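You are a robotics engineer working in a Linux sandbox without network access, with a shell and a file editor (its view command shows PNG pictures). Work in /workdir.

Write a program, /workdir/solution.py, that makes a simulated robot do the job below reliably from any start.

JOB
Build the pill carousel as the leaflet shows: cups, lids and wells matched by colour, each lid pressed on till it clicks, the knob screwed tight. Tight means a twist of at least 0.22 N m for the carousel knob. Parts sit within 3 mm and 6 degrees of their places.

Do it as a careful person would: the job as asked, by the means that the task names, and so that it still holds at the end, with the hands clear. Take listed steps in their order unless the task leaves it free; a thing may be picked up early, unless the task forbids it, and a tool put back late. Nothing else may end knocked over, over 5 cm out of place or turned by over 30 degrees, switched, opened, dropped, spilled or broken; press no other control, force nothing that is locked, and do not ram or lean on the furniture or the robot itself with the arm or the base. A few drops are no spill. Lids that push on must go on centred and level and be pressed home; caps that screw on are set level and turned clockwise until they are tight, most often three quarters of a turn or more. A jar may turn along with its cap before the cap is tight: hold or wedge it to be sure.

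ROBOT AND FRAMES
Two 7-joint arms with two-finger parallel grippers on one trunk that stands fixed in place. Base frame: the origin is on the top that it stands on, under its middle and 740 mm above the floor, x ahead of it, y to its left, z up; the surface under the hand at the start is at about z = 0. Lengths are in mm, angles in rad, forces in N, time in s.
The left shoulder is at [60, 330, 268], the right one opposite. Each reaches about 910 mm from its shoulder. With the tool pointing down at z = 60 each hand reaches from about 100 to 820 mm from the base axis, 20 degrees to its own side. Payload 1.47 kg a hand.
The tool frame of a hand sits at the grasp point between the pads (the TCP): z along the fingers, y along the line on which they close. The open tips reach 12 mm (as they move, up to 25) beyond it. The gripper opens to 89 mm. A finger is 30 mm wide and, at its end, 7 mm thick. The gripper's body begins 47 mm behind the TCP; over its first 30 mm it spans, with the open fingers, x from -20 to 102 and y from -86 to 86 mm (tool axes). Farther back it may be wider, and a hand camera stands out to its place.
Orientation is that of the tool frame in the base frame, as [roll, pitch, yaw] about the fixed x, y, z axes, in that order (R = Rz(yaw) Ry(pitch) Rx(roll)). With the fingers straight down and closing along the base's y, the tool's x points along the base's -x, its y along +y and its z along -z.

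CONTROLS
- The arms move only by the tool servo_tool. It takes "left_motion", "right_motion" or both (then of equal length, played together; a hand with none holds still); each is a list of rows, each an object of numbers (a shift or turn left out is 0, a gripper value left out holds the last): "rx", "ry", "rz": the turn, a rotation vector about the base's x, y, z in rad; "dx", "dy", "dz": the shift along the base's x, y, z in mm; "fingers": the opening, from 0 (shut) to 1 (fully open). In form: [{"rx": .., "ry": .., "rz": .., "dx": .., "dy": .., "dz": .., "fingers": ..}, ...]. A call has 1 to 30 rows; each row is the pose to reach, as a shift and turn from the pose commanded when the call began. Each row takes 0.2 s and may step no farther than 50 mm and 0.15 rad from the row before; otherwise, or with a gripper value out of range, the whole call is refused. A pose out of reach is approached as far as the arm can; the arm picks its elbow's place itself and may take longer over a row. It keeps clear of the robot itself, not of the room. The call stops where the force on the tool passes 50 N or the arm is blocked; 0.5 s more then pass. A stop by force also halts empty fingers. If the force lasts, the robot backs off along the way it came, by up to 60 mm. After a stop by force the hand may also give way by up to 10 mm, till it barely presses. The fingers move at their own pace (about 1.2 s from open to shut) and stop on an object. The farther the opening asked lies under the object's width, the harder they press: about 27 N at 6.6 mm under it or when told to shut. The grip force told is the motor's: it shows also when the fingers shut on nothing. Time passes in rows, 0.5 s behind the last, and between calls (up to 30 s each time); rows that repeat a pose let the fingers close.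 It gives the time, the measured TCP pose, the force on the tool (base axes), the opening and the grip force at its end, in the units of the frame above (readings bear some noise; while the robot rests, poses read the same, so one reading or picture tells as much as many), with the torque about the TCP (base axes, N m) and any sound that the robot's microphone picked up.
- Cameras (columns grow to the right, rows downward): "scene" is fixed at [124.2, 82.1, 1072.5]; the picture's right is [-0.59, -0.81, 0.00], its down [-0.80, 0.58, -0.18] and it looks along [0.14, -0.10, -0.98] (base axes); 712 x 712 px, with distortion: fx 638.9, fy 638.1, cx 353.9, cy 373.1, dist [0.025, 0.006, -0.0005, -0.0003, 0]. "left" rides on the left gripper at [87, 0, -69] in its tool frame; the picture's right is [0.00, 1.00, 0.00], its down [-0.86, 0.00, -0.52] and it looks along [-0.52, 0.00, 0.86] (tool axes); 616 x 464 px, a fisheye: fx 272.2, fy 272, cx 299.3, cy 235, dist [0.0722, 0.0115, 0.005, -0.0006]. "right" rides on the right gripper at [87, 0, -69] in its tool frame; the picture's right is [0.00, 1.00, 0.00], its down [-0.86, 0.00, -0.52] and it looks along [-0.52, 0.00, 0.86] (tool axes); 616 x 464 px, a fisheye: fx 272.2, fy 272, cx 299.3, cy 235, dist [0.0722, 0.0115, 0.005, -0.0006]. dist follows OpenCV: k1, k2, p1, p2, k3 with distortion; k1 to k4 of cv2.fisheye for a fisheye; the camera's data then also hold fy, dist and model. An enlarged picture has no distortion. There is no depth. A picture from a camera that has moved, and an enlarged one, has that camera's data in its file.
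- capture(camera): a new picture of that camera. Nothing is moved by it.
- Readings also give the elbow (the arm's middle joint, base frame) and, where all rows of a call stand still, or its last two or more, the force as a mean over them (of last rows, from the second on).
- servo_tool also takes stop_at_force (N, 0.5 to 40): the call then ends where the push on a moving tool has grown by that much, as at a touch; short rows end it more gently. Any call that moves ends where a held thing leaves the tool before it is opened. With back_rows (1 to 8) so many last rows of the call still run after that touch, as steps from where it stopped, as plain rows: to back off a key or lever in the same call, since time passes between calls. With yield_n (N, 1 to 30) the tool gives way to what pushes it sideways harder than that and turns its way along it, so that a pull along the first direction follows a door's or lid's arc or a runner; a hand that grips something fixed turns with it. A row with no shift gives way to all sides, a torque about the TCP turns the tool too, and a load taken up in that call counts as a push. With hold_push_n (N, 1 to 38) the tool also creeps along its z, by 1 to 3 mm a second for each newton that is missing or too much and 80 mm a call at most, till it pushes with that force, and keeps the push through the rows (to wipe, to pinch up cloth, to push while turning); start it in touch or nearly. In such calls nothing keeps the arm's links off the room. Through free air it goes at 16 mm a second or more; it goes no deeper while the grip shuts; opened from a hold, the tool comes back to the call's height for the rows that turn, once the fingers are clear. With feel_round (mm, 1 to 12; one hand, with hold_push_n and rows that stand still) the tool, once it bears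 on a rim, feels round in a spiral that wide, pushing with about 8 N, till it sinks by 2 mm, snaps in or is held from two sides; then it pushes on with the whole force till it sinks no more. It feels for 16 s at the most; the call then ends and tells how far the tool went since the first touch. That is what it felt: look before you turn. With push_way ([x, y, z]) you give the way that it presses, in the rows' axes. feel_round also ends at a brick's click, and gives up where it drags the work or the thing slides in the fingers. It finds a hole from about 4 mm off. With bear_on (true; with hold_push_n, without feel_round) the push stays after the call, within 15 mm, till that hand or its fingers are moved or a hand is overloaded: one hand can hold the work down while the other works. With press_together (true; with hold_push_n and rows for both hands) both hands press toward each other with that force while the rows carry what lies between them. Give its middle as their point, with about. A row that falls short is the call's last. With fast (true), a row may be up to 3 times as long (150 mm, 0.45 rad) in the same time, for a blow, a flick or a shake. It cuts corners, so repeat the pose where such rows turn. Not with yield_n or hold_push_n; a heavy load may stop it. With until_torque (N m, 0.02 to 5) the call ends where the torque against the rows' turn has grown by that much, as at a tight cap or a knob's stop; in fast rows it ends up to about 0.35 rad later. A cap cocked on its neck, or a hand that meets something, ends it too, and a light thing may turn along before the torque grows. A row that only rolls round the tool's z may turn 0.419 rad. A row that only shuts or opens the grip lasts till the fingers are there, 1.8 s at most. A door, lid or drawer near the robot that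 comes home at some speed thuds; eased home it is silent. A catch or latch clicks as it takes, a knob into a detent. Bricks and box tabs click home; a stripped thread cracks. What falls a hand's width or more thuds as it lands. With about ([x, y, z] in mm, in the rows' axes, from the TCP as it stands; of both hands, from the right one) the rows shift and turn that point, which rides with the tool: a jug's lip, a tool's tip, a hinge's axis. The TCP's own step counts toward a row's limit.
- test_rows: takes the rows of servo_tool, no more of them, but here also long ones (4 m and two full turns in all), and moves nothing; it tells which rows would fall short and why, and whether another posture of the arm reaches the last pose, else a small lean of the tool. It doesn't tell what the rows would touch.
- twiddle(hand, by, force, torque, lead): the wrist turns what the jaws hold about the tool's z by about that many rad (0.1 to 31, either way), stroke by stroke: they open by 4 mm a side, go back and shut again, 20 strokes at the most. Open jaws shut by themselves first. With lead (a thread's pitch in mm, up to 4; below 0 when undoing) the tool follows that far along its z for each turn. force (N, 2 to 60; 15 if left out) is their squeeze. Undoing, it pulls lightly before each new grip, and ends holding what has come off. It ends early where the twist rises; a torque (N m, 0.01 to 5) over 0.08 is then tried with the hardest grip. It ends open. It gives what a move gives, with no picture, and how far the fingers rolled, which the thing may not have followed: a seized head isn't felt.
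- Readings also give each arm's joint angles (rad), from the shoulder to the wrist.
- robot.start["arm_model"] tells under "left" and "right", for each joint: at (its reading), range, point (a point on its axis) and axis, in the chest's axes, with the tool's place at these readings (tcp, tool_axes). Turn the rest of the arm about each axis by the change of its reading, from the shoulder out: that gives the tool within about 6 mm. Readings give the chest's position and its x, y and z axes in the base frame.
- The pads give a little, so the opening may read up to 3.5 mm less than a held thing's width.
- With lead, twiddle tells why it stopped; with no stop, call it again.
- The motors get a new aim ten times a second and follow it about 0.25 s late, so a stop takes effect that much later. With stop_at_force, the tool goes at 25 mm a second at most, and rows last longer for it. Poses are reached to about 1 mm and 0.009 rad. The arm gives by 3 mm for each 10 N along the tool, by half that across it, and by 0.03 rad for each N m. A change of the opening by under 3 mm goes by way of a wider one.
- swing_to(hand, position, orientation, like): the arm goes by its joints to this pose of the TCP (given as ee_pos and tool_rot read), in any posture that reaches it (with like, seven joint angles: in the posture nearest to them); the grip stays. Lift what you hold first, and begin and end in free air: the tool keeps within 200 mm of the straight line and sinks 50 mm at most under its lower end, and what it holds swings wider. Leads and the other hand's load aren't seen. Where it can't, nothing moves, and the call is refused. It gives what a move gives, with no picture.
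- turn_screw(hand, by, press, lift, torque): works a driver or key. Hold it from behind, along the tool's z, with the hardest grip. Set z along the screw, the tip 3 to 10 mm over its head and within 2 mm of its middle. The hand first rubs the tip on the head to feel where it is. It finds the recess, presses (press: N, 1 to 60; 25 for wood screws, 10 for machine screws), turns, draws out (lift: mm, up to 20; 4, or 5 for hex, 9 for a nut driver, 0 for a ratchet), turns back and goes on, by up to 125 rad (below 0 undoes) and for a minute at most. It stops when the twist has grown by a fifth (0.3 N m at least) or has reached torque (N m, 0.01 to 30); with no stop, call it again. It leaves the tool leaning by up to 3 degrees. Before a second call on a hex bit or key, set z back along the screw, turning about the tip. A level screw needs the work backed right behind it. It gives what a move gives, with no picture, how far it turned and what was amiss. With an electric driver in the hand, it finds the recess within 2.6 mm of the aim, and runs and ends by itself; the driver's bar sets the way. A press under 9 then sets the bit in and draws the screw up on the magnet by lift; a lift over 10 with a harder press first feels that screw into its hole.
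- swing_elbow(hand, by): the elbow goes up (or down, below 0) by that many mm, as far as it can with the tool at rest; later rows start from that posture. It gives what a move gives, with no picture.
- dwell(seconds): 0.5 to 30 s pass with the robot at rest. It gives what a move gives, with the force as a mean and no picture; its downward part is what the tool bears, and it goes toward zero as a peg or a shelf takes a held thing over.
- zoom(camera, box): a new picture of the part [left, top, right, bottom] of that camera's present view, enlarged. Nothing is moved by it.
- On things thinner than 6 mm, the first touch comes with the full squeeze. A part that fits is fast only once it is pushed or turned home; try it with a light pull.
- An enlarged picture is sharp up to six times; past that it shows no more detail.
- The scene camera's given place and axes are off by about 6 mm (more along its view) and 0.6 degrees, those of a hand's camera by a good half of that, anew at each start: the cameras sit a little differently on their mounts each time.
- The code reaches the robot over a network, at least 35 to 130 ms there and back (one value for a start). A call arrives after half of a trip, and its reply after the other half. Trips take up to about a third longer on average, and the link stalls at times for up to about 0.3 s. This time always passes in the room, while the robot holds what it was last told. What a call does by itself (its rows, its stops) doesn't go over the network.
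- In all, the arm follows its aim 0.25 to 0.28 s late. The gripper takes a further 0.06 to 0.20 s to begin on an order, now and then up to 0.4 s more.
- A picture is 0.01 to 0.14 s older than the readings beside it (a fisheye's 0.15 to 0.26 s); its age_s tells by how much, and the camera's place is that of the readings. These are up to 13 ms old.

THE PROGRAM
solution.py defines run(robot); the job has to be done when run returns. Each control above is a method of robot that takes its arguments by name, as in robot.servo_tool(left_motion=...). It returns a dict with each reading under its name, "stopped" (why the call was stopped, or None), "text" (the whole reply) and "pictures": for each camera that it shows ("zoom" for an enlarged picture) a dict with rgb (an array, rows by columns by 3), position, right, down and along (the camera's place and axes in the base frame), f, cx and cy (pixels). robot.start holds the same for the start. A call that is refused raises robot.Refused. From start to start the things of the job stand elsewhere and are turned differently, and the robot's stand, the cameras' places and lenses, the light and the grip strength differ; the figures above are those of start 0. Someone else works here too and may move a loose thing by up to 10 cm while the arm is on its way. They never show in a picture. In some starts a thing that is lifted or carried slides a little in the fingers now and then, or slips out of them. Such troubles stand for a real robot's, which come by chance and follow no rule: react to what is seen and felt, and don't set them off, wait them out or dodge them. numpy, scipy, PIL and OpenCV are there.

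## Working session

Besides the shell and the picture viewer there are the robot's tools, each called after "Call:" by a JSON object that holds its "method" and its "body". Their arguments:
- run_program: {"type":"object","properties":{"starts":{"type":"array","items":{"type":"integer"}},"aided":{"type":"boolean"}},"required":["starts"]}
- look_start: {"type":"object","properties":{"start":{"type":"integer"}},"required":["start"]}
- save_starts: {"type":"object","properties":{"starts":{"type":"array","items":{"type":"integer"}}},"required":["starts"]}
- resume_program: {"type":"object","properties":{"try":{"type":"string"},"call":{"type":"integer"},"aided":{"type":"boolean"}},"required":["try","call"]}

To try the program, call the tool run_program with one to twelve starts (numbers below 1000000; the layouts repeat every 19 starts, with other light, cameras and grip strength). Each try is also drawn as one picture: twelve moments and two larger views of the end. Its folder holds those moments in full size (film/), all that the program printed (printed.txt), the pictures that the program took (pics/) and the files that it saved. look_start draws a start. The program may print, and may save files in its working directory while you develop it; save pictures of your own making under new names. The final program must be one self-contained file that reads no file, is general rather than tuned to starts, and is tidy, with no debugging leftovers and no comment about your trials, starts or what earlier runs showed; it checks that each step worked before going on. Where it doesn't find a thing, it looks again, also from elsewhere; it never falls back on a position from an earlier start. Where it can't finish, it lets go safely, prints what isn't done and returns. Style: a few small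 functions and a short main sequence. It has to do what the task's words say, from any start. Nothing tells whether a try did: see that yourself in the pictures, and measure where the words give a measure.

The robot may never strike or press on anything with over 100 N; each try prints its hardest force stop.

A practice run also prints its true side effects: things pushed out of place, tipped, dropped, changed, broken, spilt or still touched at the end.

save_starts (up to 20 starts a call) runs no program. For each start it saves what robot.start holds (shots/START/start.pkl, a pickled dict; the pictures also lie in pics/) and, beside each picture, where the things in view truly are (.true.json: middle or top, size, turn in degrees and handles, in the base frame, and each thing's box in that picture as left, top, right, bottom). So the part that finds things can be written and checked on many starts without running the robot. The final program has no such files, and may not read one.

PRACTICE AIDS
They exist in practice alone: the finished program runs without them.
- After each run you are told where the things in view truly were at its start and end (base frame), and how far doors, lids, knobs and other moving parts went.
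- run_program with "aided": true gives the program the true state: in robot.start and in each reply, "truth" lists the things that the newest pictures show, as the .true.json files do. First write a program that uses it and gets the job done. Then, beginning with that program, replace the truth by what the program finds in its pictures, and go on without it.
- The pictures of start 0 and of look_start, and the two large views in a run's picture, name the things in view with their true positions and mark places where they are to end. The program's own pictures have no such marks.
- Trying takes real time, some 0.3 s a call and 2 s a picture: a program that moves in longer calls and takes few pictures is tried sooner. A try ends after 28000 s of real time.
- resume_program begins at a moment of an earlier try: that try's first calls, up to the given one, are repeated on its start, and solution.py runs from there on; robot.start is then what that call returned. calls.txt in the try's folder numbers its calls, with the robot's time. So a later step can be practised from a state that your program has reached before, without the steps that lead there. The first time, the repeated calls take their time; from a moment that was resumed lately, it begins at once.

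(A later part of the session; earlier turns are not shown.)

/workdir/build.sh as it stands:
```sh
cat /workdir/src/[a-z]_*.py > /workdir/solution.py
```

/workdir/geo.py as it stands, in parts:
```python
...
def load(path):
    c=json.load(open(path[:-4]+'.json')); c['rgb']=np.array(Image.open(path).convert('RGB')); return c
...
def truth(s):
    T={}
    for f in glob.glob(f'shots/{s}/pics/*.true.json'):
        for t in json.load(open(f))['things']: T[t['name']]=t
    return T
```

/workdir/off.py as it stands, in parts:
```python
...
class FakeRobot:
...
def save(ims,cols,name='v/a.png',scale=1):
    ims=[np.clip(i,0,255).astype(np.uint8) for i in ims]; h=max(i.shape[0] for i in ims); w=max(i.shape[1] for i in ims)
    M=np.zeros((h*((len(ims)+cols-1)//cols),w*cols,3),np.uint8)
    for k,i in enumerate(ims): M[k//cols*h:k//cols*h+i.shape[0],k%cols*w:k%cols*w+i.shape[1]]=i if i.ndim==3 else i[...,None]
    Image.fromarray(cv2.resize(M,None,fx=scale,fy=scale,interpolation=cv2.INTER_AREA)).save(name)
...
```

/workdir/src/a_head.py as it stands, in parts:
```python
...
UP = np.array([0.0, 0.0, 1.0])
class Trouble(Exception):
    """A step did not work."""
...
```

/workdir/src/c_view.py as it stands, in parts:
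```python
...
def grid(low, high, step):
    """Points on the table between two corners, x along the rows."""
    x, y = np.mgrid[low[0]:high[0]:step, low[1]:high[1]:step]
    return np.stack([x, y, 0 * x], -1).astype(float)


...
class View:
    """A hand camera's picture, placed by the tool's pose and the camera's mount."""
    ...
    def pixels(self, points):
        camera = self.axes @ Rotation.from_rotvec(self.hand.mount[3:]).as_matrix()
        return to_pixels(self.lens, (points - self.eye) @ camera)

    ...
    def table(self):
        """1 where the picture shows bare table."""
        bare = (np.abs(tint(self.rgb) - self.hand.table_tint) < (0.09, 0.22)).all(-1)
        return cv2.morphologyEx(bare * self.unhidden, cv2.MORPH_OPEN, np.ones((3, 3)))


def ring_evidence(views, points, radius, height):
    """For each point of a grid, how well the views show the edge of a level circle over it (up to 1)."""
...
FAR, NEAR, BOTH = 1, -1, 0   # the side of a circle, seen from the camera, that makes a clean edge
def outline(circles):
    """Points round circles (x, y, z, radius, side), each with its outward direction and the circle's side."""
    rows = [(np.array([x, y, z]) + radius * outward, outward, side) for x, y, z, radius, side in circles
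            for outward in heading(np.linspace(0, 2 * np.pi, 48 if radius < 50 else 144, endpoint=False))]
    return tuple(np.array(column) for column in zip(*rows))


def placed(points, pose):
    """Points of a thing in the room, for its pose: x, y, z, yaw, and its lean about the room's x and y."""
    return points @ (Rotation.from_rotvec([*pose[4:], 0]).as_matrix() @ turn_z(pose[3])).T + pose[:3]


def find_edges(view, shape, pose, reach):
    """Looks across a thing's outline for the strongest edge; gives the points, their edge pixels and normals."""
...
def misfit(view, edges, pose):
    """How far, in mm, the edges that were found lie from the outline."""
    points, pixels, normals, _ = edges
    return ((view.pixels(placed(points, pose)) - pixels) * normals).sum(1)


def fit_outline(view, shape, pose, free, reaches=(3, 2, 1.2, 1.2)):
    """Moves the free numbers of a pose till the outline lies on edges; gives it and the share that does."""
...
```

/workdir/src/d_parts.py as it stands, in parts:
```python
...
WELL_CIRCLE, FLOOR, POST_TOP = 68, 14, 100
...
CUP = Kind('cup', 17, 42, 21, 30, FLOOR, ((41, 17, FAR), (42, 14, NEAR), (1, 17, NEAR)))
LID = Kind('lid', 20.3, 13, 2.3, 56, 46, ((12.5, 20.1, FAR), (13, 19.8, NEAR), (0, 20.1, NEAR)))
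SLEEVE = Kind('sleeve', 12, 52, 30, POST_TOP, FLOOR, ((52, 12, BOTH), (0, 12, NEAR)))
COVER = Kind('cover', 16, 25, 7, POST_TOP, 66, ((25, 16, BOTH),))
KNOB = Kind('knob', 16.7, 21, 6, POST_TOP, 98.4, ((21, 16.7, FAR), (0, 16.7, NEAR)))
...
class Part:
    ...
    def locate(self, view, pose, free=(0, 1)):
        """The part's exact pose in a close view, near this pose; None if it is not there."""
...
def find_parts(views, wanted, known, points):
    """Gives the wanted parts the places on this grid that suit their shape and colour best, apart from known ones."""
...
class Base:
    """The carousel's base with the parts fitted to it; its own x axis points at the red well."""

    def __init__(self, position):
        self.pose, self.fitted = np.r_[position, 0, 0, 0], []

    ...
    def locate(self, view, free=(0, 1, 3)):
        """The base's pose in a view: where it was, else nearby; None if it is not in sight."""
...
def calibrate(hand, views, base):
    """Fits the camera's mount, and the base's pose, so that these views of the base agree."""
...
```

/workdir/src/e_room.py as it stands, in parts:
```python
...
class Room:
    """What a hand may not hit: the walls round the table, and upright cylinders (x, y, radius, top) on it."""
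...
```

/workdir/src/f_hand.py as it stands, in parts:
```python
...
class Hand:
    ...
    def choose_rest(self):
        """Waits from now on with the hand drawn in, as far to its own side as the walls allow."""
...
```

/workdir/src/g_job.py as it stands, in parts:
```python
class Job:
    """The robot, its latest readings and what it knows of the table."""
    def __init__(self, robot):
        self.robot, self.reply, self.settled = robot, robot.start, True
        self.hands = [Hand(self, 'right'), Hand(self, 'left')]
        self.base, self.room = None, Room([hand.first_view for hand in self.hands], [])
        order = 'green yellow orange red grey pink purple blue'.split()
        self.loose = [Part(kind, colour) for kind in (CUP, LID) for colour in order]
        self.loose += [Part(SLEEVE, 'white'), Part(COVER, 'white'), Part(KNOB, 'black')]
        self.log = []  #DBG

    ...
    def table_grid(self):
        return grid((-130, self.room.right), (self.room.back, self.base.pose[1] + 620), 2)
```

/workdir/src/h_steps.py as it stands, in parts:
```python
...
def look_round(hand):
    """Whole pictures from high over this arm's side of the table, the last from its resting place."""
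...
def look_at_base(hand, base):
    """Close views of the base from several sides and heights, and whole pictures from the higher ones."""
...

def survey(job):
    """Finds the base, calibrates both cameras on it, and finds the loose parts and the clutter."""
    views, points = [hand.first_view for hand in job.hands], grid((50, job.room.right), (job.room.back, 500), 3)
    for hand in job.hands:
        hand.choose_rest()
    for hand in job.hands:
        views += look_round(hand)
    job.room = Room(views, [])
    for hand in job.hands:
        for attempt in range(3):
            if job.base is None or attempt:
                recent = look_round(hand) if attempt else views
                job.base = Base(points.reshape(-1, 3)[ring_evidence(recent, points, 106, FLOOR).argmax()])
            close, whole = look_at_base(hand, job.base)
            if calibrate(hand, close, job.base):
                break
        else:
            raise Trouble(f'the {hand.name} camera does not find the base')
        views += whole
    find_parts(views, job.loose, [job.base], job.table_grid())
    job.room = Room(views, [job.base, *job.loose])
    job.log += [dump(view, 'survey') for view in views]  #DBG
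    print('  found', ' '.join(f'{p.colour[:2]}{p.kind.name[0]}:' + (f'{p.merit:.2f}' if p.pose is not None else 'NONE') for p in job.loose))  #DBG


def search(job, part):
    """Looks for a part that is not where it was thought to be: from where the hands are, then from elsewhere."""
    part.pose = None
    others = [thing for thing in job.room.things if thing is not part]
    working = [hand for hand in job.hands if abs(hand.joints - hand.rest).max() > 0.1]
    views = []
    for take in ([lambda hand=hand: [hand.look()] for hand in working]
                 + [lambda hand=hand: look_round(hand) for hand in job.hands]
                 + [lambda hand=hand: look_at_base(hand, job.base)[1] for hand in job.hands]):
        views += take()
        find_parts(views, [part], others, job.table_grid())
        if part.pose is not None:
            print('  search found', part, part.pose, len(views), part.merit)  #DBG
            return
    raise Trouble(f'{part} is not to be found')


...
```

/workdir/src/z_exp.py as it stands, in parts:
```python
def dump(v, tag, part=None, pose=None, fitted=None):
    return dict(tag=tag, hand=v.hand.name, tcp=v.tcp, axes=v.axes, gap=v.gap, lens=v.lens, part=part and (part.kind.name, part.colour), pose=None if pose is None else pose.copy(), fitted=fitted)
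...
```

Call:
{"method": "run_program", "body": {"starts": [3]}}

```text
start 3: the program ran to its end; ended at 53 s after 38 calls; force stops 0; side effects: none; picture: runs/013_start3/film.png
truly, at the start (base frame, mm): carousel base middle [360.0, -63.0, 50.0], turned -88.0 degrees; red pill cup middle [238.0, 236.0, 21.0], turned -1.0 degrees; orange pill cup middle [441.0, 118.0, 21.0], turned -146.0 degrees; yellow pill cup middle [352.0, 91.0, 21.0], turned 137.0 degrees; green pill cup middle [453.0, 267.0, 21.0], turned -168.0 degrees; blue pill cup middle [331.0, 152.0, 21.0], turned -70.0 degrees; purple pill cup middle [173.0, -28.0, 21.0], turned -82.0 degrees; pink pill cup middle [413.0, 189.0, 21.0], turned 17.0 degrees; grey pill cup middle [240.0, 112.0, 21.0], turned -171.0 degrees; spacer sleeve middle [99.0, 45.0, 26.0], turned 3.0 degrees; carousel cover middle [643.0, 156.0, 13.0], turned 44.0 degrees; red cup lid middle [312.0, -210.0, 7.0], turned -86.0 degrees; orange cup lid middle [377.0, -388.0, 7.0], turned -79.0 degrees; yellow cup lid middle [516.0, -240.0, 7.0], turned -93.0 degrees; green cup lid middle [187.0, -171.0, 7.0], turned 54.0 degrees; blue cup lid middle [118.0, -439.0, 7.0], turned -44.0 degrees
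truly, at the end (base frame, mm): carousel base middle [360.0, -63.0, 50.0], turned -88.0 degrees; red pill cup middle [238.0, 236.0, 21.0], turned -1.0 degrees; orange pill cup middle [441.0, 118.0, 21.0], turned -146.0 degrees; yellow pill cup middle [352.0, 91.0, 21.0], turned 137.0 degrees; green pill cup middle [453.0, 267.0, 21.0], turned -168.0 degrees; blue pill cup middle [331.0, 152.0, 21.0], turned -70.0 degrees; pink pill cup middle [413.0, 189.0, 21.0], turned 17.0 degrees; grey pill cup middle [240.0, 112.0, 21.0], turned -171.0 degrees; spacer sleeve middle [99.0, 45.0, 26.0], turned 3.0 degrees; carousel cover middle [643.0, 156.0, 13.0], turned 44.0 degrees; red cup lid middle [312.0, -210.0, 7.0], turned -86.0 degrees; orange cup lid middle [377.0, -388.0, 7.0], turned -79.0 degrees; yellow cup lid middle [516.0, -240.0, 7.0], turned -93.0 degrees; green cup lid middle [187.0, -171.0, 7.0], turned 54.0 degrees; blue cup lid middle [118.0, -439.0, 7.0], turned -44.0 degrees; purple cup lid middle [231.0, -287.0, 7.0], turned -112.0 degrees
TROUBLE the right camera does not find the base
52.6 34.10881567001343
```

```bash
cd /workdir; cat runs/013_start3/printed.txt; cut -c1-200 runs/013_start3/calls.txt; ls runs/013_start3/pics; cat off.py
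```

```text
TROUBLE the right camera does not find the base
52.6 34.10881567001343
1 3.7 s swing_to
2 7.3 s swing_to
3 10.0 s swing_to
4 11.0 s dwell
5 11.1 s capture
6 13.6 s swing_to
7 14.7 s dwell
8 14.7 s capture
9 17.3 s swing_to
10 18.3 s dwell
11 18.4 s capture
12 21.2 s swing_to
13 22.3 s dwell
14 22.3 s capture
15 25.0 s swing_to
16 26.1 s dwell
17 26.1 s capture
18 28.6 s swing_to
19 29.7 s dwell
20 29.7 s capture
21 33.1 s swing_to
22 34.1 s dwell
23 34.1 s capture
24 36.7 s swing_to
25 37.7 s dwell
26 37.8 s capture
27 40.3 s swing_to
28 41.4 s dwell
29 41.4 s capture
30 44.3 s swing_to
31 45.3 s dwell
32 45.4 s capture
33 47.9 s swing_to
34 49.0 s dwell
35 49.0 s capture
36 51.6 s swing_to
37 52.6 s dwell
38 52.7 s capture
000_left.json
000_left.png
000_right.json
000_right.png
000_scene.json
000_scene.png
006_right.json
006_right.png
010_right.json
010_right.png
013_right.json
013_right.png
017_left.json
017_left.png
020_left.json
020_left.png
024_left.json
024_left.png
028_right.json
028_right.png
031_right.json
031_right.png
035_right.json
035_right.png
038_right.json
038_right.png
042_right.json
042_right.png
045_right.json
045_right.png
# offline helpers
import glob, types, pickle, numpy as np, geo
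from PIL import Image
SRC=''.join(open(f).read() for f in sorted(glob.glob('/workdir/src/[a-y]_*.py')))
exec(compile(SRC,'all','exec'))
class FakeRobot:
    class Refused(Exception): pass
    def __init__(s,st): s.start=st
def load_run(path):
    D=pickle.load(open(path+'/views.pkl','rb')); job=Job(FakeRobot(D['start'])); H={h.name:h for h in job.hands}; V=[]
    for d in D['views']:
        v=View(H[d['hand']],d['lens']); v.tcp,v.axes,v.gap,v.tag=d['tcp'],d['axes'],d['gap'],d['tag']; V.append(v)
    return job,V
def save(ims,cols,name='v/a.png',scale=1):
    ims=[np.clip(i,0,255).astype(np.uint8) for i in ims]; h=max(i.shape[0] for i in ims); w=max(i.shape[1] for i in ims)
    M=np.zeros((h*((len(ims)+cols-1)//cols),w*cols,3),np.uint8)
    for k,i in enumerate(ims): M[k//cols*h:k//cols*h+i.shape[0],k%cols*w:k%cols*w+i.shape[1]]=i if i.ndim==3 else i[...,None]
    Image.fromarray(cv2.resize(M,None,fx=scale,fy=scale,interpolation=cv2.INTER_AREA)).save(name)
def show_room(room):
    im=np.zeros((580,1000,3),np.uint8)
    for x,y,r,t in room.clutter: cv2.circle(im,(int((1000-y)/2),int((1000-x)/2)),4,[int(c) for c in cv2.applyColorMap(np.uint8([[t*0.85]]),cv2.COLORMAP_JET)[0,0,::-1]],-1)
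    for x,y,r,t in [c for p in room.things for c in p.cylinders()]+FIXTURES: cv2.circle(im,(int((1000-y)/2),int((1000-x)/2)),int(r/2),(255,255,255),1)
    cv2.line(im,(int((1000-room.right)/2),0),(int((1000-room.right)/2),600),(255,255,255)); cv2.line(im,(0,int((1000-room.back)/2)),(1000,int((1000-room.back)/2)),(255,255,255))
    return im
class KinRobot(FakeRobot):
    def __init__(s,st): s.start=st; s.r=dict(st); s.log=[]
    def swing_to(s,hand,position,orientation,like):
        s.r=dict(s.r); s.r[hand+'_ee_pos']=position; s.r[hand+'_tool_rot']=orientation; s.r[hand+'_joint angles']=like; s.log.append((hand,np.round(position))); return s.r
    def dwell(s,seconds): return s.r
def calibrated(s):
    path,mounts,pose=pickle.load(open('cal.pkl','rb'))[s]; job,V=load_run(path)
    for h,m in zip(job.hands[::-1],mounts): h.mount=m
    base=Base(pose[:3]); base.pose=pose
    return job,[h.first_view for h in job.hands]+[v for v in V if v.tag=='survey'],base
```

```bash
cd /workdir; python - <<'E'
s=open('src/h_steps.py').read()
a=s.index('def survey(job):'); b=s.index('def search(job, part):')
s=s[:a]+'''def spot_base(job, views):
    """Puts the base where these whole pictures show its outline best."""
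    points = grid((50, job.room.right), (job.room.back, 500), 3)
    job.base.pose[:3] = points.reshape(-1, 3)[ring_evidence(views, points, 106, FLOOR).argmax()]


def map_table(job, views):
    """Finds the loose parts and the clutter in these whole pictures."""
    for part in job.loose:
        part.pose = None
    find_parts(views, job.loose, [job.base], job.table_grid())
    job.room = Room(views, [job.base, *job.loose])


def survey(job):
    """Finds the base, calibrates both cameras on it, and maps the table."""
    views = [hand.first_view for hand in job.hands]
    for hand in job.hands:
        hand.choose_rest()
    for hand in job.hands:
        views += look_round(hand)
    job.room = Room(views, [])
    spot_base(job, views)
    map_table(job, views)
    for hand in job.hands:
        for _ in range(3):
            close, whole = look_at_base(hand, job.base)
            if calibrate(hand, close, job.base):
                break
            spot_base(job, look_round(hand))
        else:
            raise Trouble(f'the {hand.name} camera does not find the base')
        views += whole
    map_table(job, views)
    job.log += [dump(view, 'survey') for view in views]  #DBG
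    print('  found', ' '.join(f'{p.colour[:2]}{p.kind.name[0]}:' + (f'{p.merit:.2f}' if p.pose is not None else 'NONE') for p in job.loose))  #DBG


'''+s[b:]
open('src/h_steps.py','w').write(s)
s=open('src/g_job.py').read()
s=s.replace("self.base, self.room = None, Room(","self.base, self.room = Base(), Room(")
open('src/g_job.py','w').write(s)
s=open('src/d_parts.py').read()
s=s.replace("""    def __init__(self, position):
        self.pose, self.fitted = np.r_[position, 0, 0, 0], []""","""    def __init__(self):
        self.pose, self.fitted = np.zeros(6), []""")
open('src/d_parts.py','w').write(s)
s=open('off.py').read()
s=s.replace("base=Base(pose[:3])","base=Base()")
open('off.py','w').write(s)
E
sh build.sh
```

```text
(no output)
```

Call:
{"method": "run_program", "body": {"starts": [3]}}

```text
start 3: the program ran to its end; ended at 417 s after 274 calls; force stops 0; side effects: pc lid pink is still touched; picture: runs/014_start3/film.png
truly, at the start (base frame, mm): carousel base middle [360.0, -63.0, 50.0], turned -88.0 degrees; red pill cup middle [238.0, 236.0, 21.0], turned -1.0 degrees; orange pill cup middle [441.0, 118.0, 21.0], turned -146.0 degrees; yellow pill cup middle [352.0, 91.0, 21.0], turned 137.0 degrees; green pill cup middle [453.0, 267.0, 21.0], turned -168.0 degrees; blue pill cup middle [331.0, 152.0, 21.0], turned -70.0 degrees; purple pill cup middle [173.0, -28.0, 21.0], turned -82.0 degrees; pink pill cup middle [413.0, 189.0, 21.0], turned 17.0 degrees; grey pill cup middle [240.0, 112.0, 21.0], turned -171.0 degrees; spacer sleeve middle [99.0, 45.0, 26.0], turned 3.0 degrees; carousel cover middle [643.0, 156.0, 13.0], turned 44.0 degrees; red cup lid middle [312.0, -210.0, 7.0], turned -86.0 degrees;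 orange cup lid middle [377.0, -388.0, 7.0], turned -79.0 degrees; yellow cup lid middle [516.0, -240.0, 7.0], turned -93.0 degrees; green cup lid middle [187.0, -171.0, 7.0], turned 54.0 degrees; blue cup lid middle [118.0, -439.0, 7.0], turned -44.0 degrees
truly, at the end (base frame, mm): carousel base middle [360.0, -63.0, 50.0], turned -88.0 degrees; red pill cup middle [291.0, -65.0, 35.0], turned -59.0 degrees; orange pill cup middle [310.0, -17.0, 35.0], turned -96.0 degrees; yellow pill cup middle [357.0, 6.0, 35.0], turned 155.0 degrees; green pill cup middle [405.0, -13.0, 35.0], turned 134.0 degrees; blue pill cup middle [428.0, -59.0, 35.0], turned -113.0 degrees; purple pill cup middle [410.0, -109.0, 35.0], turned 10.0 degrees; pink pill cup middle [362.0, -130.0, 35.0], turned 6.0 degrees; grey pill cup middle [314.0, -112.0, 35.0], turned 160.0 degrees; spacer sleeve middle [99.0, 45.0, 26.0], turned 3.0 degrees; carousel cover middle [643.0, 156.0, 13.0], turned 44.0 degrees; red cup lid middle [291.0, -65.0, 53.0], turned -36.0 degrees; orange cup lid middle [310.0, -17.0, 53.0], turned -35.0 degrees; yellow cup lid middle [357.0, 6.0, 53.0], turned -76.0 degrees; green cup lid middle [405.0, -13.0, 53.0], turned 26.0 degrees; blue cup lid middle [118.0, -439.0, 7.0], turned -44.0 degrees
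5 grip [-0.77 -0.   46.3 ] across 0.1 None
     base [359.49 -62.63  -3.1 ] (0.46, 0.45) held (0.91, 1.96) None
   > 273.5 servo_tool stopped in row 10 (left hand): the force on the tool changed by as much as was asked; the commanded pose now lies on the row's line, as far along as the tool got
     in [ 0.16  1.31 -0.2 ] [ 0.2 -0.8  0.7] True
287 take the green lid left [ 187.05 -170.76    0.      0.  ] (0.54, 0.12) tilt -0.00 gap 40.4 grip [ 0.35  0.   26.2 ] across 0.7 None
     cup off [-0.23  0.12]
     base [359.17 -62.73  -3.09] (0.44, 0.35) held (0.65, 1.75) None
   > 296.3 servo_tool heard: snap
     in [ 1.06 -0.58 -0.3 ] [0.2 1.4 9.6] False
312 take the yellow lid right [ 516.56 -240.8     0.      0.  ] (0.59, 0.26) tilt 0.00 gap 40.6 grip [ 1.9  0.  29. ] across 0.4 None
  swing right [ 0.85 -0.01  0.    2.21 -0.    0.94 -2.08] [ 0.49 -0.01  0.35  2.21  0.    0.94 -2.08] 1 None
     cup off [-0.23  0.04]
     base [360.2  -63.45  -3.1 ] (0.46, 0.35) held (0.65, 1.95) None
   > 323.9 servo_tool heard: snap
     in [ 0.28  1.2  -0.5 ] [-1.  -1.8  6.7] False
338 take the orange lid right [ 376.48 -388.53    0.      0.  ] (0.57, 0.37) tilt 0.00 gap 40.4 grip [-1.05 -0.   26.1 ] across 1.8 None
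     cup off [ 0.11 -0.15]
     base [359.36 -63.25  -3.1 ] (0.54, 0.14) held (0.78, 1.79) None
     in [2.24 2.55 2.  ] [-1.3 -3.3 11.8] False
   > 352.8 servo_tool the right tool went since the first touch: [-0.3, -0.9, -2.3]
   > 352.8 servo_tool heard: snap
   > 352.8 servo_tool stopped in row 9 (right hand): it sank and bears again, or is held from two sides; the commanded pose is now the measured one
     felt [ 1.84  1.75 -0.4 ] [-0.1  0.5  1.4]
366 take the red lid right [ 311.1  -210.54    0.      0.  ] (0.51, 0.12) tilt -0.00 gap 40.4 grip [ 5.62  0.   24.1 ] across 0.8 None
     cup off [ 0.26 -0.02]
     base [359.7  -63.08  -3.09] (0.45, 0.15) held (0.62, 1.91) None
   > 375.6 servo_tool heard: snap
     in [-0.81  2.    0.61] [ 0.2 -0.8  6.5] False
388 take the grey lid right [ 469.68 -365.35    0.      0.  ] (0.52, 0.1) tilt 0.00 gap 40.5 grip [-1.52 -0.   27.4 ] across 2.3 None
     cup off [ 0.01 -0.01]
     base [359.68 -61.93  -3.1 ] (0.4, 0.3) held (0.54, 2.12) None
   > 397.8 servo_tool heard: snap
     in [ 0.31 -0.26 -0.4 ] [-2.8 -3.2 11.3] False
412 take the pink lid right [ 420.99 -243.06    0.      0.  ] (0.52, 0.03) tilt -0.00 gap 39.9 grip [-0.25  0.   26.7 ] across 0.2 None
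TROUBLE the base is not in sight
416.5 303.1109218597412
```

```bash
cd /workdir; cut -c1-190 runs/014_start3/printed.txt | head -70
```

```text
  mount right [ 4.49  0.98 -3.3  -4.09  6.5   5.76] [359.62 -62.97   0.    -3.1    0.     0.  ] [0.84 0.89 0.83 0.89]
  mount left [-1.32 -0.13 -3.85  2.21  4.78 -2.49] [359.47 -62.97   0.    -3.1    0.     0.  ] [0.89 0.83 0.83 0.87]
  found grc:0.56 yec:0.64 orc:0.59 rec:0.60 grc:0.78 pic:0.71 puc:0.65 blc:0.68 grl:0.83 yel:0.78 orl:0.70 rel:0.87 grl:0.77 pil:0.78 pul:0.83 bll:0.65 whs:0.75 whc:0.49 blk:0.72
91 take the green cup left [452.22 266.96   0.     0.  ] (0.9, 0.37) tilt 0.00 gap 34.1 grip [ 0.99  0.   47.2 ] across 0.7 None
     base [359.64 -62.95  -3.1 ] (0.8, 0.19) held (0.86, 9.0) None
   > 100.5 servo_tool stopped in row 11 (left hand): the force on the tool changed by as much as was asked; the commanded pose now lies on the row's line, as far along as the tool got
     in [-0.81  1.1   0.2 ] [-0.4 -0.7  0.5] True
112 take the yellow cup left [351.43  92.07   0.     0.  ] (0.9, 0.32) tilt 0.00 gap 34.1 grip [ 1.74 -0.   45.7 ] across 0.3 None
     base [359.64 -62.72  -3.1 ] (0.75, 0.19) held (0.75, 1.82) None
   > 123.0 servo_tool stopped in row 11 (left hand): the force on the tool changed by as much as was asked; the commanded pose now lies on the row's line, as far along as the tool got
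     in [-1.7  -0.03 -0.21] [ 0.9  0.2 -0.2] True
134 take the orange cup left [439.96 118.1    0.     0.  ] (0.99, 0.35) tilt 0.00 gap 33.9 grip [-1.63 -0.   47.2 ] across 1.1 None
     base [359.31 -62.94  -3.1 ] (0.76, 0.16) held (0.75, 1.86) None
     in [-0.02 -0.49 -0.  ] [-0.7 -0.4  0.8] False
162 take the red cup right [238.56 235.84   0.     0.  ] (0.97, 0.15) tilt -0.00 gap 34.0 grip [ 2.31 -0.   45.1 ] across 2.7 None
     base [359.73 -63.27  -3.1 ] (0.77, 0.15) held (0.9, 2.14) None
   > 171.5 servo_tool stopped in row 6 (right hand): the force on the tool changed by as much as was asked; the commanded pose now lies on the row's line, as far along as the tool got
     in [ 1.03 -0.75 12.99] [-0.5  0.8  1.3] True
   > 174.2 servo_tool the right tool went since the first touch: [-1.0, -0.4, -12.9]
   > 174.2 servo_tool stopped in row 9 (right hand): it sank and bears again, or is held from two sides; the commanded pose is now the measured one
     felt [-0.27 -1.05 -0.31] [ 0.  -0.9  1. ]
190 take the grey cup left [239.83 112.48   0.     0.  ] (0.84, 0.06) tilt -0.00 gap 33.5 grip [-0.61  0.   43.7 ] across 0.9 None
     base [359.69 -62.95  -3.1 ] (0.5, 0.46) held (0.86, 9.0) None
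   > 200.0 servo_tool stopped in row 11 (left hand): the force on the tool changed by as much as was asked; the commanded pose now lies on the row's line, as far along as the tool got
     in [0.45 0.27 0.11] [-2.3 -1.5  1.4] True
213 take the pink cup left [411.98 189.57   0.     0.  ] (1.0, 0.04) tilt 0.00 gap 34.0 grip [ 1.87  0.   44.99] across 1.5 None
     base [359.62 -62.75  -3.1 ] (0.45, 0.33) held (0.72, 1.83) None
     in [-1.53  0.87 -0.09] [ 2.1 -1.2  0.4] False
235 take the purple cup left [172.93 -27.01   0.     0.  ] (0.75, 0.4) tilt -0.00 gap 33.8 grip [ 1.7  -0.   42.11] across 1.0 None
     base [359.44 -62.74  -3.1 ] (0.4, 0.3) held (0.91, 9.0) None
   > 244.2 servo_tool stopped in row 5 (left hand): the force on the tool changed by as much as was asked; the commanded pose now lies on the row's line, as far along as the tool got
     in [ 2.62 -1.   13.89] [0.1 1.3 0.7] True
   > 250.2 servo_tool the left tool went since the first touch: [-3.9, 1.9, -13.9]
   > 250.2 servo_tool stopped in row 9 (left hand): it sank and bears again, or is held from two sides; the commanded pose is now the measured one
     felt [0.02 0.1  0.09] [0.2 0.2 0.3]
262 take the blue cup left [330.35 152.5    0.     0.  ] (0.87, 0.26) tilt -0.00 gap 33.5 grip [-0.77 -0.   46.3 ] across 0.1 None
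     base [359.49 -62.63  -3.1 ] (0.46, 0.45) held (0.91, 1.96) None
   > 273.5 servo_tool stopped in row 10 (left hand): the force on the tool changed by as much as was asked; the commanded pose now lies on the row's line, as far along as the tool got
     in [ 0.16  1.31 -0.2 ] [ 0.2 -0.8  0.7] True
287 take the green lid left [ 187.05 -170.76    0.      0.  ] (0.54, 0.12) tilt -0.00 gap 40.4 grip [ 0.35  0.   26.2 ] across 0.7 None
     cup off [-0.23  0.12]
     base [359.17 -62.73  -3.09] (0.44, 0.35) held (0.65, 1.75) None
   > 296.3 servo_tool heard: snap
     in [ 1.06 -0.58 -0.3 ] [0.2 1.4 9.6] False
312 take the yellow lid right [ 516.56 -240.8     0.      0.  ] (0.59, 0.26) tilt 0.00 gap 40.6 grip [ 1.9  0.  29. ] across 0.4 None
  swing right [ 0.85 -0.01  0.    2.21 -0.    0.94 -2.08] [ 0.49 -0.01  0.35  2.21  0.    0.94 -2.08] 1 None
     cup off [-0.23  0.04]
     base [360.2  -63.45  -3.1 ] (0.46, 0.35) held (0.65, 1.95) None
   > 323.9 servo_tool heard: snap
     in [ 0.28  1.2  -0.5 ] [-1.  -1.8  6.7] False
338 take the orange lid right [ 376.48 -388.53    0.      0.  ] (0.57, 0.37) tilt 0.00 gap 40.4 grip [-1.05 -0.   26.1 ] across 1.8 None
     cup off [ 0.11 -0.15]
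     base [359.36 -63.25  -3.1 ] (0.54, 0.14) held (0.78, 1.79) None
     in [2.24 2.55 2.  ] [-1.3 -3.3 11.8] False
   > 352.8 servo_tool the right tool went since the first touch: [-0.3, -0.9, -2.3]
   > 352.8 servo_tool heard: snap
   > 352.8 servo_tool stopped in row 9 (right hand): it sank and bears again, or is held from two sides; the commanded pose is now the measured one
     felt [ 1.84  1.75 -0.4 ] [-0.1  0.5  1.4]
366 take the red lid right [ 311.1  -210.54    0.      0.  ] (0.51, 0.12) tilt -0.00 gap 40.4 grip [ 5.62  0.   24.1 ] across 0.8 None
     cup off [ 0.26 -0.02]
     base [359.7  -63.08  -3.09] (0.45, 0.15) held (0.62, 1.91) None
   > 375.6 servo_tool heard: snap
     in [-0.81  2.    0.61] [ 0.2 -0.8  6.5] False
388 take the grey lid right [ 469.68 -365.35    0.      0.  ] (0.52, 0.1) tilt 0.00 gap 40.5 grip [-1.52 -0.   27.4 ] across 2.3 None
     cup off [ 0.01 -0.01]
     base [359.68 -61.93  -3.1 ] (0.4, 0.3) held (0.54, 2.12) None
   > 397.8 servo_tool heard: snap
     in [ 0.31 -0.26 -0.4 ] [-2.8 -3.2 11.3] False
412 take the pink lid right [ 420.99 -243.06    0.      0.  ] (0.52, 0.03) tilt -0.00 gap 39.9 grip [-0.25  0.   26.7 ] across 0.2 None
TROUBLE the base is not in sight
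```

View /workdir/runs/014_start3/film.png

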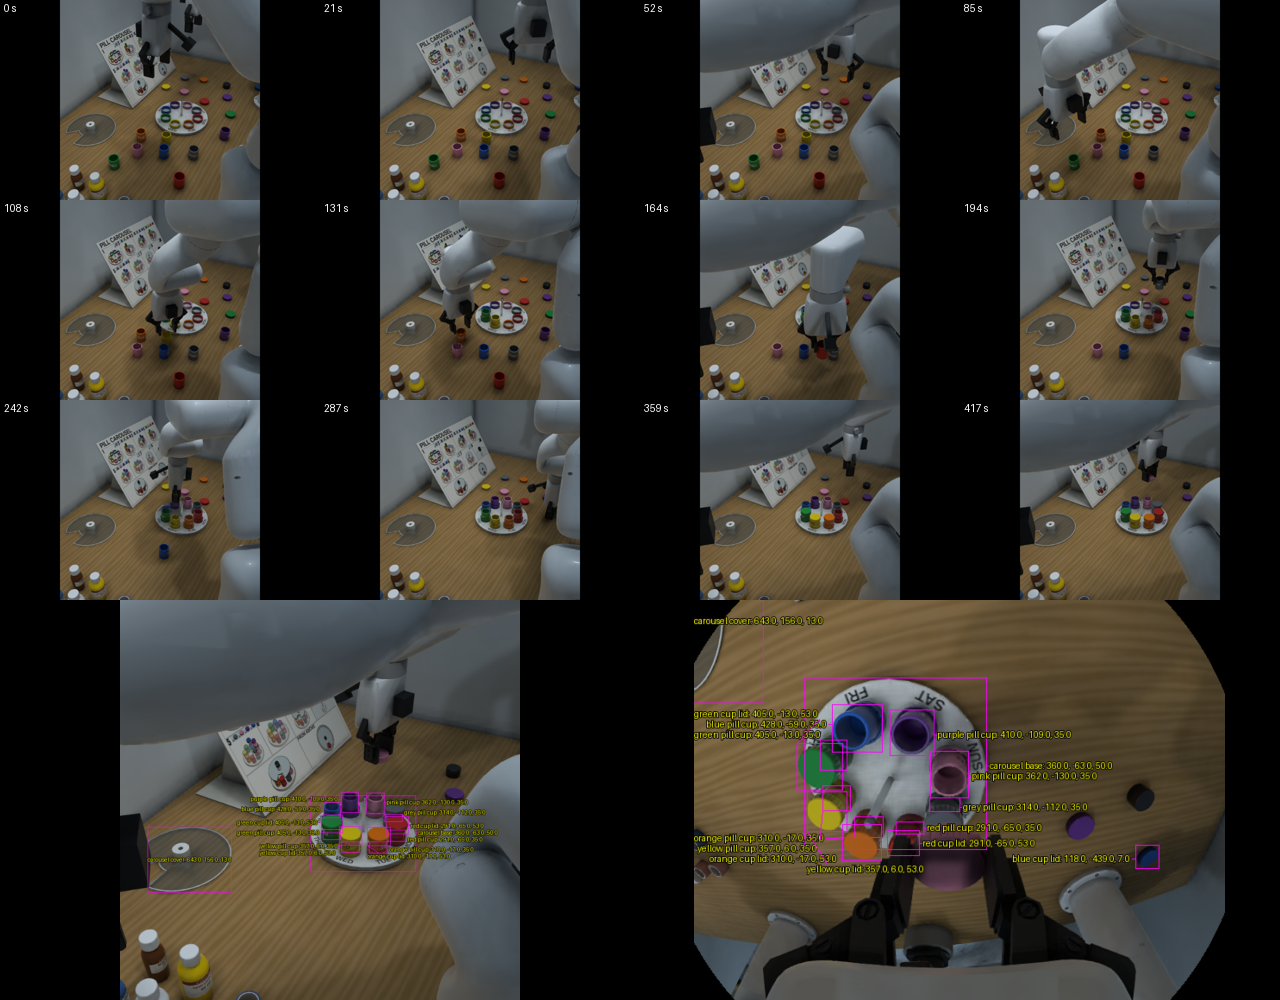

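```bash
cd /workdir; export OMP_NUM_THREADS=1; cat >> off.py <<'E'
KINDS=dict(cup=CUP,lid=LID,sleeve=SLEEVE,cover=COVER,knob=KNOB)
def load_log(path):
    D=pickle.load(open(path+'/views.pkl','rb')); job=Job(FakeRobot(D['start'])); H={h.name:h for h in job.hands}; V=[]
    for n,(m,w) in D['mounts'].items(): H[n].mount,H[n].white=m,w
    job.base.pose=D['base']; job.D=D
    for d in D['views']:
        v=View(H[d['hand']],d['lens']); v.tcp,v.axes,v.gap,v.tag=d['tcp'],d['axes'],d['gap'],d['tag']; v.pose=d['pose']; v.fitted=d['fitted']
        v.part=d['part'] and Part(KINDS[d['part'][0]],d['part'][1]); V.append(v)
    return job,V
def draw(view,shape,pose,size=400,gain=1.5,reach=None):
    im=np.clip(view.lens['rgb']*gain,0,255).astype(np.uint8); k=size/max(im.shape[:2]); im=cv2.resize(im,None,fx=k,fy=k,interpolation=cv2.INTER_AREA if k<1 else cv2.INTER_CUBIC)
    points,outward,side=shape; here=placed(points,pose); facing=((placed(points+outward,pose)-here)*(here-view.eye)).sum(1)
    for p in view.pixels(here[facing*side>=0]):
        x,y=((p+0.5)*k-0.5).round().astype(int)
        if 0<=x<im.shape[1] and 0<=y<im.shape[0]: im[y,x]=(0,255,255)
    return im
E
cat > t1.py <<'E'
from off import *
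job,V=load_log('runs/014_start3')
ims=[]
for tag in ('take','held'):
    W=[v for v in V if v.tag==tag]
    for v in [W[i] for i in (0,4,8,12)]:
        pose=v.part.locate(v,v.pose) if tag=='take' else v.pose
        print(tag,v.part,v.lens['rgb'].shape,v.lens['f'])
        ims.append(draw(v,v.part.outline(),pose,400,1.8))
save(ims,4)
E
python t1.py
```

```text
take the green cup (616, 616, 3) 1434.7
take the grey cup (616, 616, 3) 1434.7
take the green lid (616, 616, 3) 1513.5
take the grey lid (616, 616, 3) 1535.4
held the green cup (616, 616, 3) 881.0
held the grey cup (616, 616, 3) 862.3
held the green lid (616, 616, 3) 837.1
held the grey lid (616, 616, 3) 867.1
```

View /workdir/v/a.png

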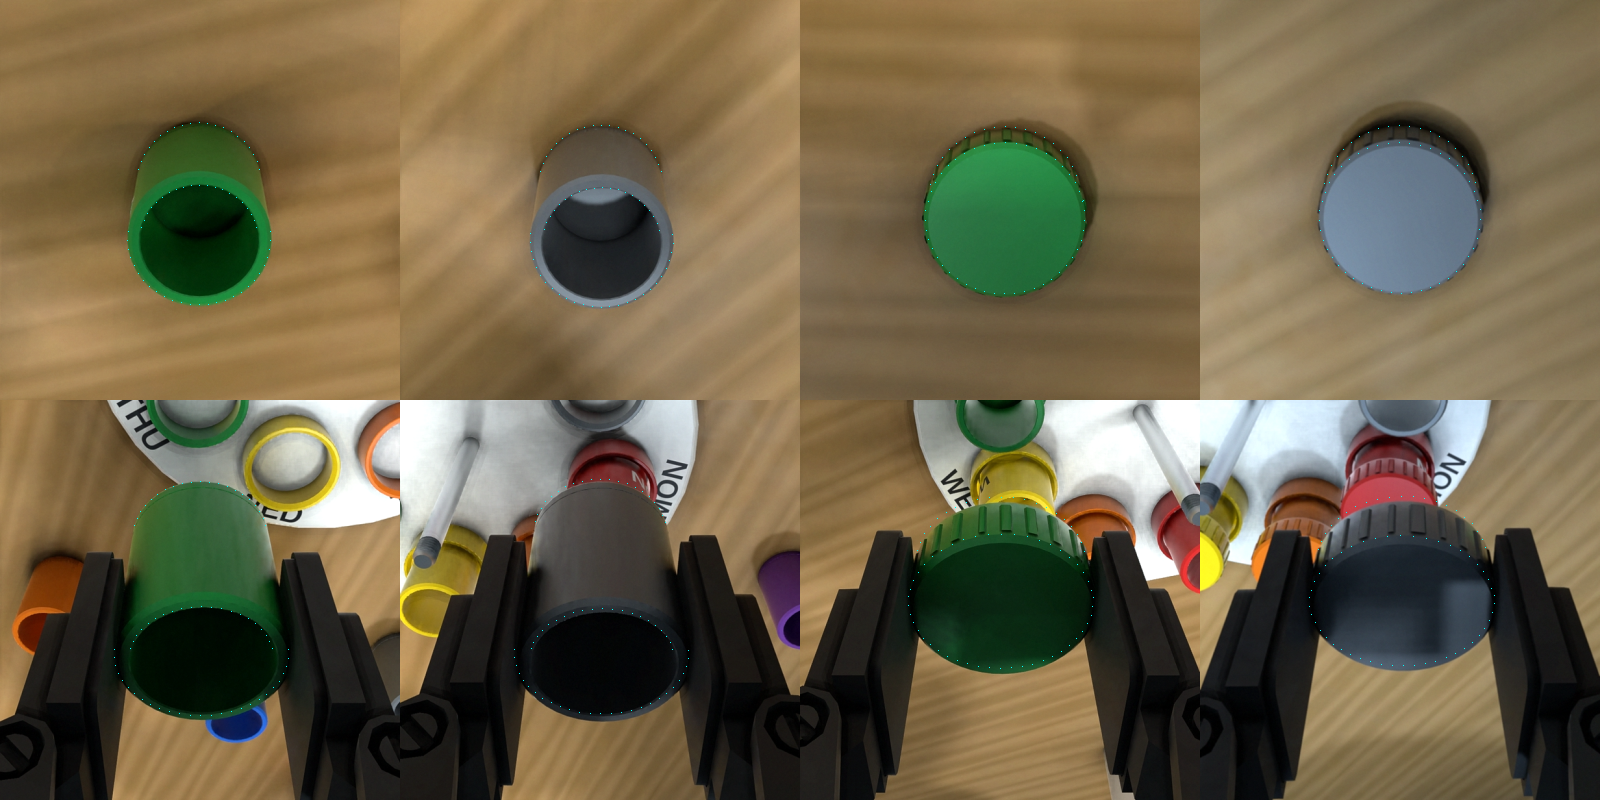

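```bash
cd /workdir; export OMP_NUM_THREADS=1; cat > t2.py <<'E'
from off import *
import sys
def fitdims(W,circles,verbose=True):
    c=np.array([e[:2] for e in circles],float); sides=[e[2] for e in circles]
    poses=[v.pose.copy() for v in W]
    def sh(c,i): return outline([(0,0,*c[i],sides[i])])
    for v,k in zip(W,range(len(W))):
        poses[k],_=fit_outline(v,outline([(0,0,*c[i],sides[i]) for i in range(len(c))]),poses[k],[0,1,2] if v.tag=='held' else [0,1])
    for reach in (1.2,0.9,0.7):
        E=[[find_edges(v,sh(c,i),p,reach) for i in range(len(c))] for v,p in zip(W,poses)]
        c0=c.copy(); p0=[p.copy() for p in poses]
        def unpack(x):
            cc=c0+x[:c.size].reshape(-1,2); pp=[p+np.r_[x[c.size+3*k:c.size+3*k+3]*(1,1,v.tag=='held'),0,0,0] for k,(v,p) in enumerate(zip(W,p0))]; return cc,pp
        def err(x):
            cc,pp=unpack(x); out=[]
            for v,p,e in zip(W,pp,E):
                for i,(pts,pix,nor,n) in enumerate(e):
                    q=pts*np.array([cc[i,1]/c0[i,1]]*2+[0])+cc[i,0]*UP; out.append(misfit(v,(q,pix,nor,n),p))
            out+= [0.3*(p[2]-v.pose[2])*np.ones(1) for v,p in zip(W,pp)]
            return np.r_[np.concatenate(out),0.02*x]
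        x=least_squares(err,np.zeros(c.size+3*len(W)),loss='cauchy',f_scale=0.2).x; c,poses=unpack(x)
    print(c)
    for v,p in zip(W,poses):
        print(v.tag,v.hand.name,v.part,(p-v.pose)[:3]@v.axes if v.tag=='held' else p[:2],[ '%.2f'%((abs(misfit(v,e,p))<0.3).sum()/max(e[-1],1)) for e in [find_edges(v,sh(c,i),p,1.2) for i in range(len(c))]])
    return c,poses
if __name__=='__main__':
    job,V=load_log('runs/014_start3')
    fitdims([v for v in V if v.part and v.part.kind is CUP],[(42,17,FAR),(42,14,NEAR),(0,17,NEAR)])
    fitdims([v for v in V if v.part and v.part.kind is LID],[(12.5,20.1,FAR),(12.5,20.1,NEAR),(0,20.1,NEAR)])
    for n,t in geo.truth(3).items() if isinstance(geo.truth(3),dict) else []: print(n,t['centre'])
E
python t2.py
```

```text
[[43.42 16.85]
 [44.08 14.08]
 [ 3.38 16.82]]
take left the green cup [452.94 266.73] ['1.00', '1.00', '0.62']
held left the green cup [1.39 0.34 0.24] ['0.70', '1.00', '0.95']
take left the yellow cup [352.03  91.44] ['0.96', '1.00', '0.81']
held left the yellow cup [ 1.73  0.37 -0.22] ['0.78', '1.00', '0.86']
take left the orange cup [440.73 117.68] ['1.00', '1.00', '0.86']
held left the orange cup [1.39 0.38 0.03] ['0.85', '1.00', '0.90']
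take right the red cup [238.1  236.64] ['1.00', '1.00', '0.76']
held right the red cup [ 1.62  0.44 -0.13] ['0.81', '0.95', '0.81']
take left the grey cup [240.34 112.07] ['0.30', '1.00', '0.52']
held left the grey cup [0.84 0.29 0.08] ['0.81', '0.95', '0.86']
take left the pink cup [412.81 189.32] ['1.00', '1.00', '0.95']
held left the pink cup [1.36 0.44 0.04] ['0.59', '1.00', '0.86']
take left the purple cup [173.01 -27.76] ['0.52', '1.00', '0.57']
held left the purple cup [ 1.13  0.41 -0.  ] ['0.81', '1.00', '0.81']
take left the blue cup [331.02 152.04] ['0.89', '1.00', '0.86']
held left the blue cup [ 1.24  0.25 -0.04] ['0.74', '1.00', '0.95']
[[14.32 20.26]
 [14.51 20.28]
 [ 2.95 20.1 ]]
take left the green lid [ 187.1  -170.66] ['0.93', '0.70', '0.24']
held left the green lid [0.59 0.31 0.03] ['0.85', '0.33', '0.67']
take right the yellow lid [ 515.68 -240.28] ['1.00', '1.00', '0.29']
held right the yellow lid [ 0.46  0.34 -0.17] ['0.59', '0.71', '0.71']
take right the orange lid [ 377.34 -388.72] ['1.00', '0.95', '0.71']
held right the orange lid [ 1.28  0.31 -0.01] ['0.81', '0.38', '0.52']
take right the red lid [ 311.83 -209.93] ['0.96', '0.76', '0.52']
held right the red lid [1.03 0.27 0.27] ['0.70', '0.57', '0.52']
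take right the grey lid [ 470.17 -365.94] ['0.37', '0.76', '0.76']
held right the grey lid [ 0.98  0.25 -0.1 ] ['0.74', '0.48', '0.71']
take right the pink lid [ 421.74 -242.61] ['0.96', '0.90', '0.76']
carousel base [360.0, -63.0, 50.0]
red pill cup [238.0, 236.0, 21.0]
orange pill cup [441.0, 118.0, 21.0]
yellow pill cup [352.0, 91.0, 21.0]
green pill cup [453.0, 267.0, 21.0]
blue pill cup [331.0, 152.0, 21.0]
purple pill cup [173.0, -28.0, 21.0]
pink pill cup [413.0, 189.0, 21.0]
grey pill cup [240.0, 112.0, 21.0]
spacer sleeve [99.0, 45.0, 26.0]
carousel cover [643.0, 156.0, 13.0]
red cup lid [312.0, -210.0, 7.0]
orange cup lid [377.0, -388.0, 7.0]
yellow cup lid [516.0, -240.0, 7.0]
green cup lid [187.0, -171.0, 7.0]
blue cup lid [118.0, -439.0, 7.0]
```

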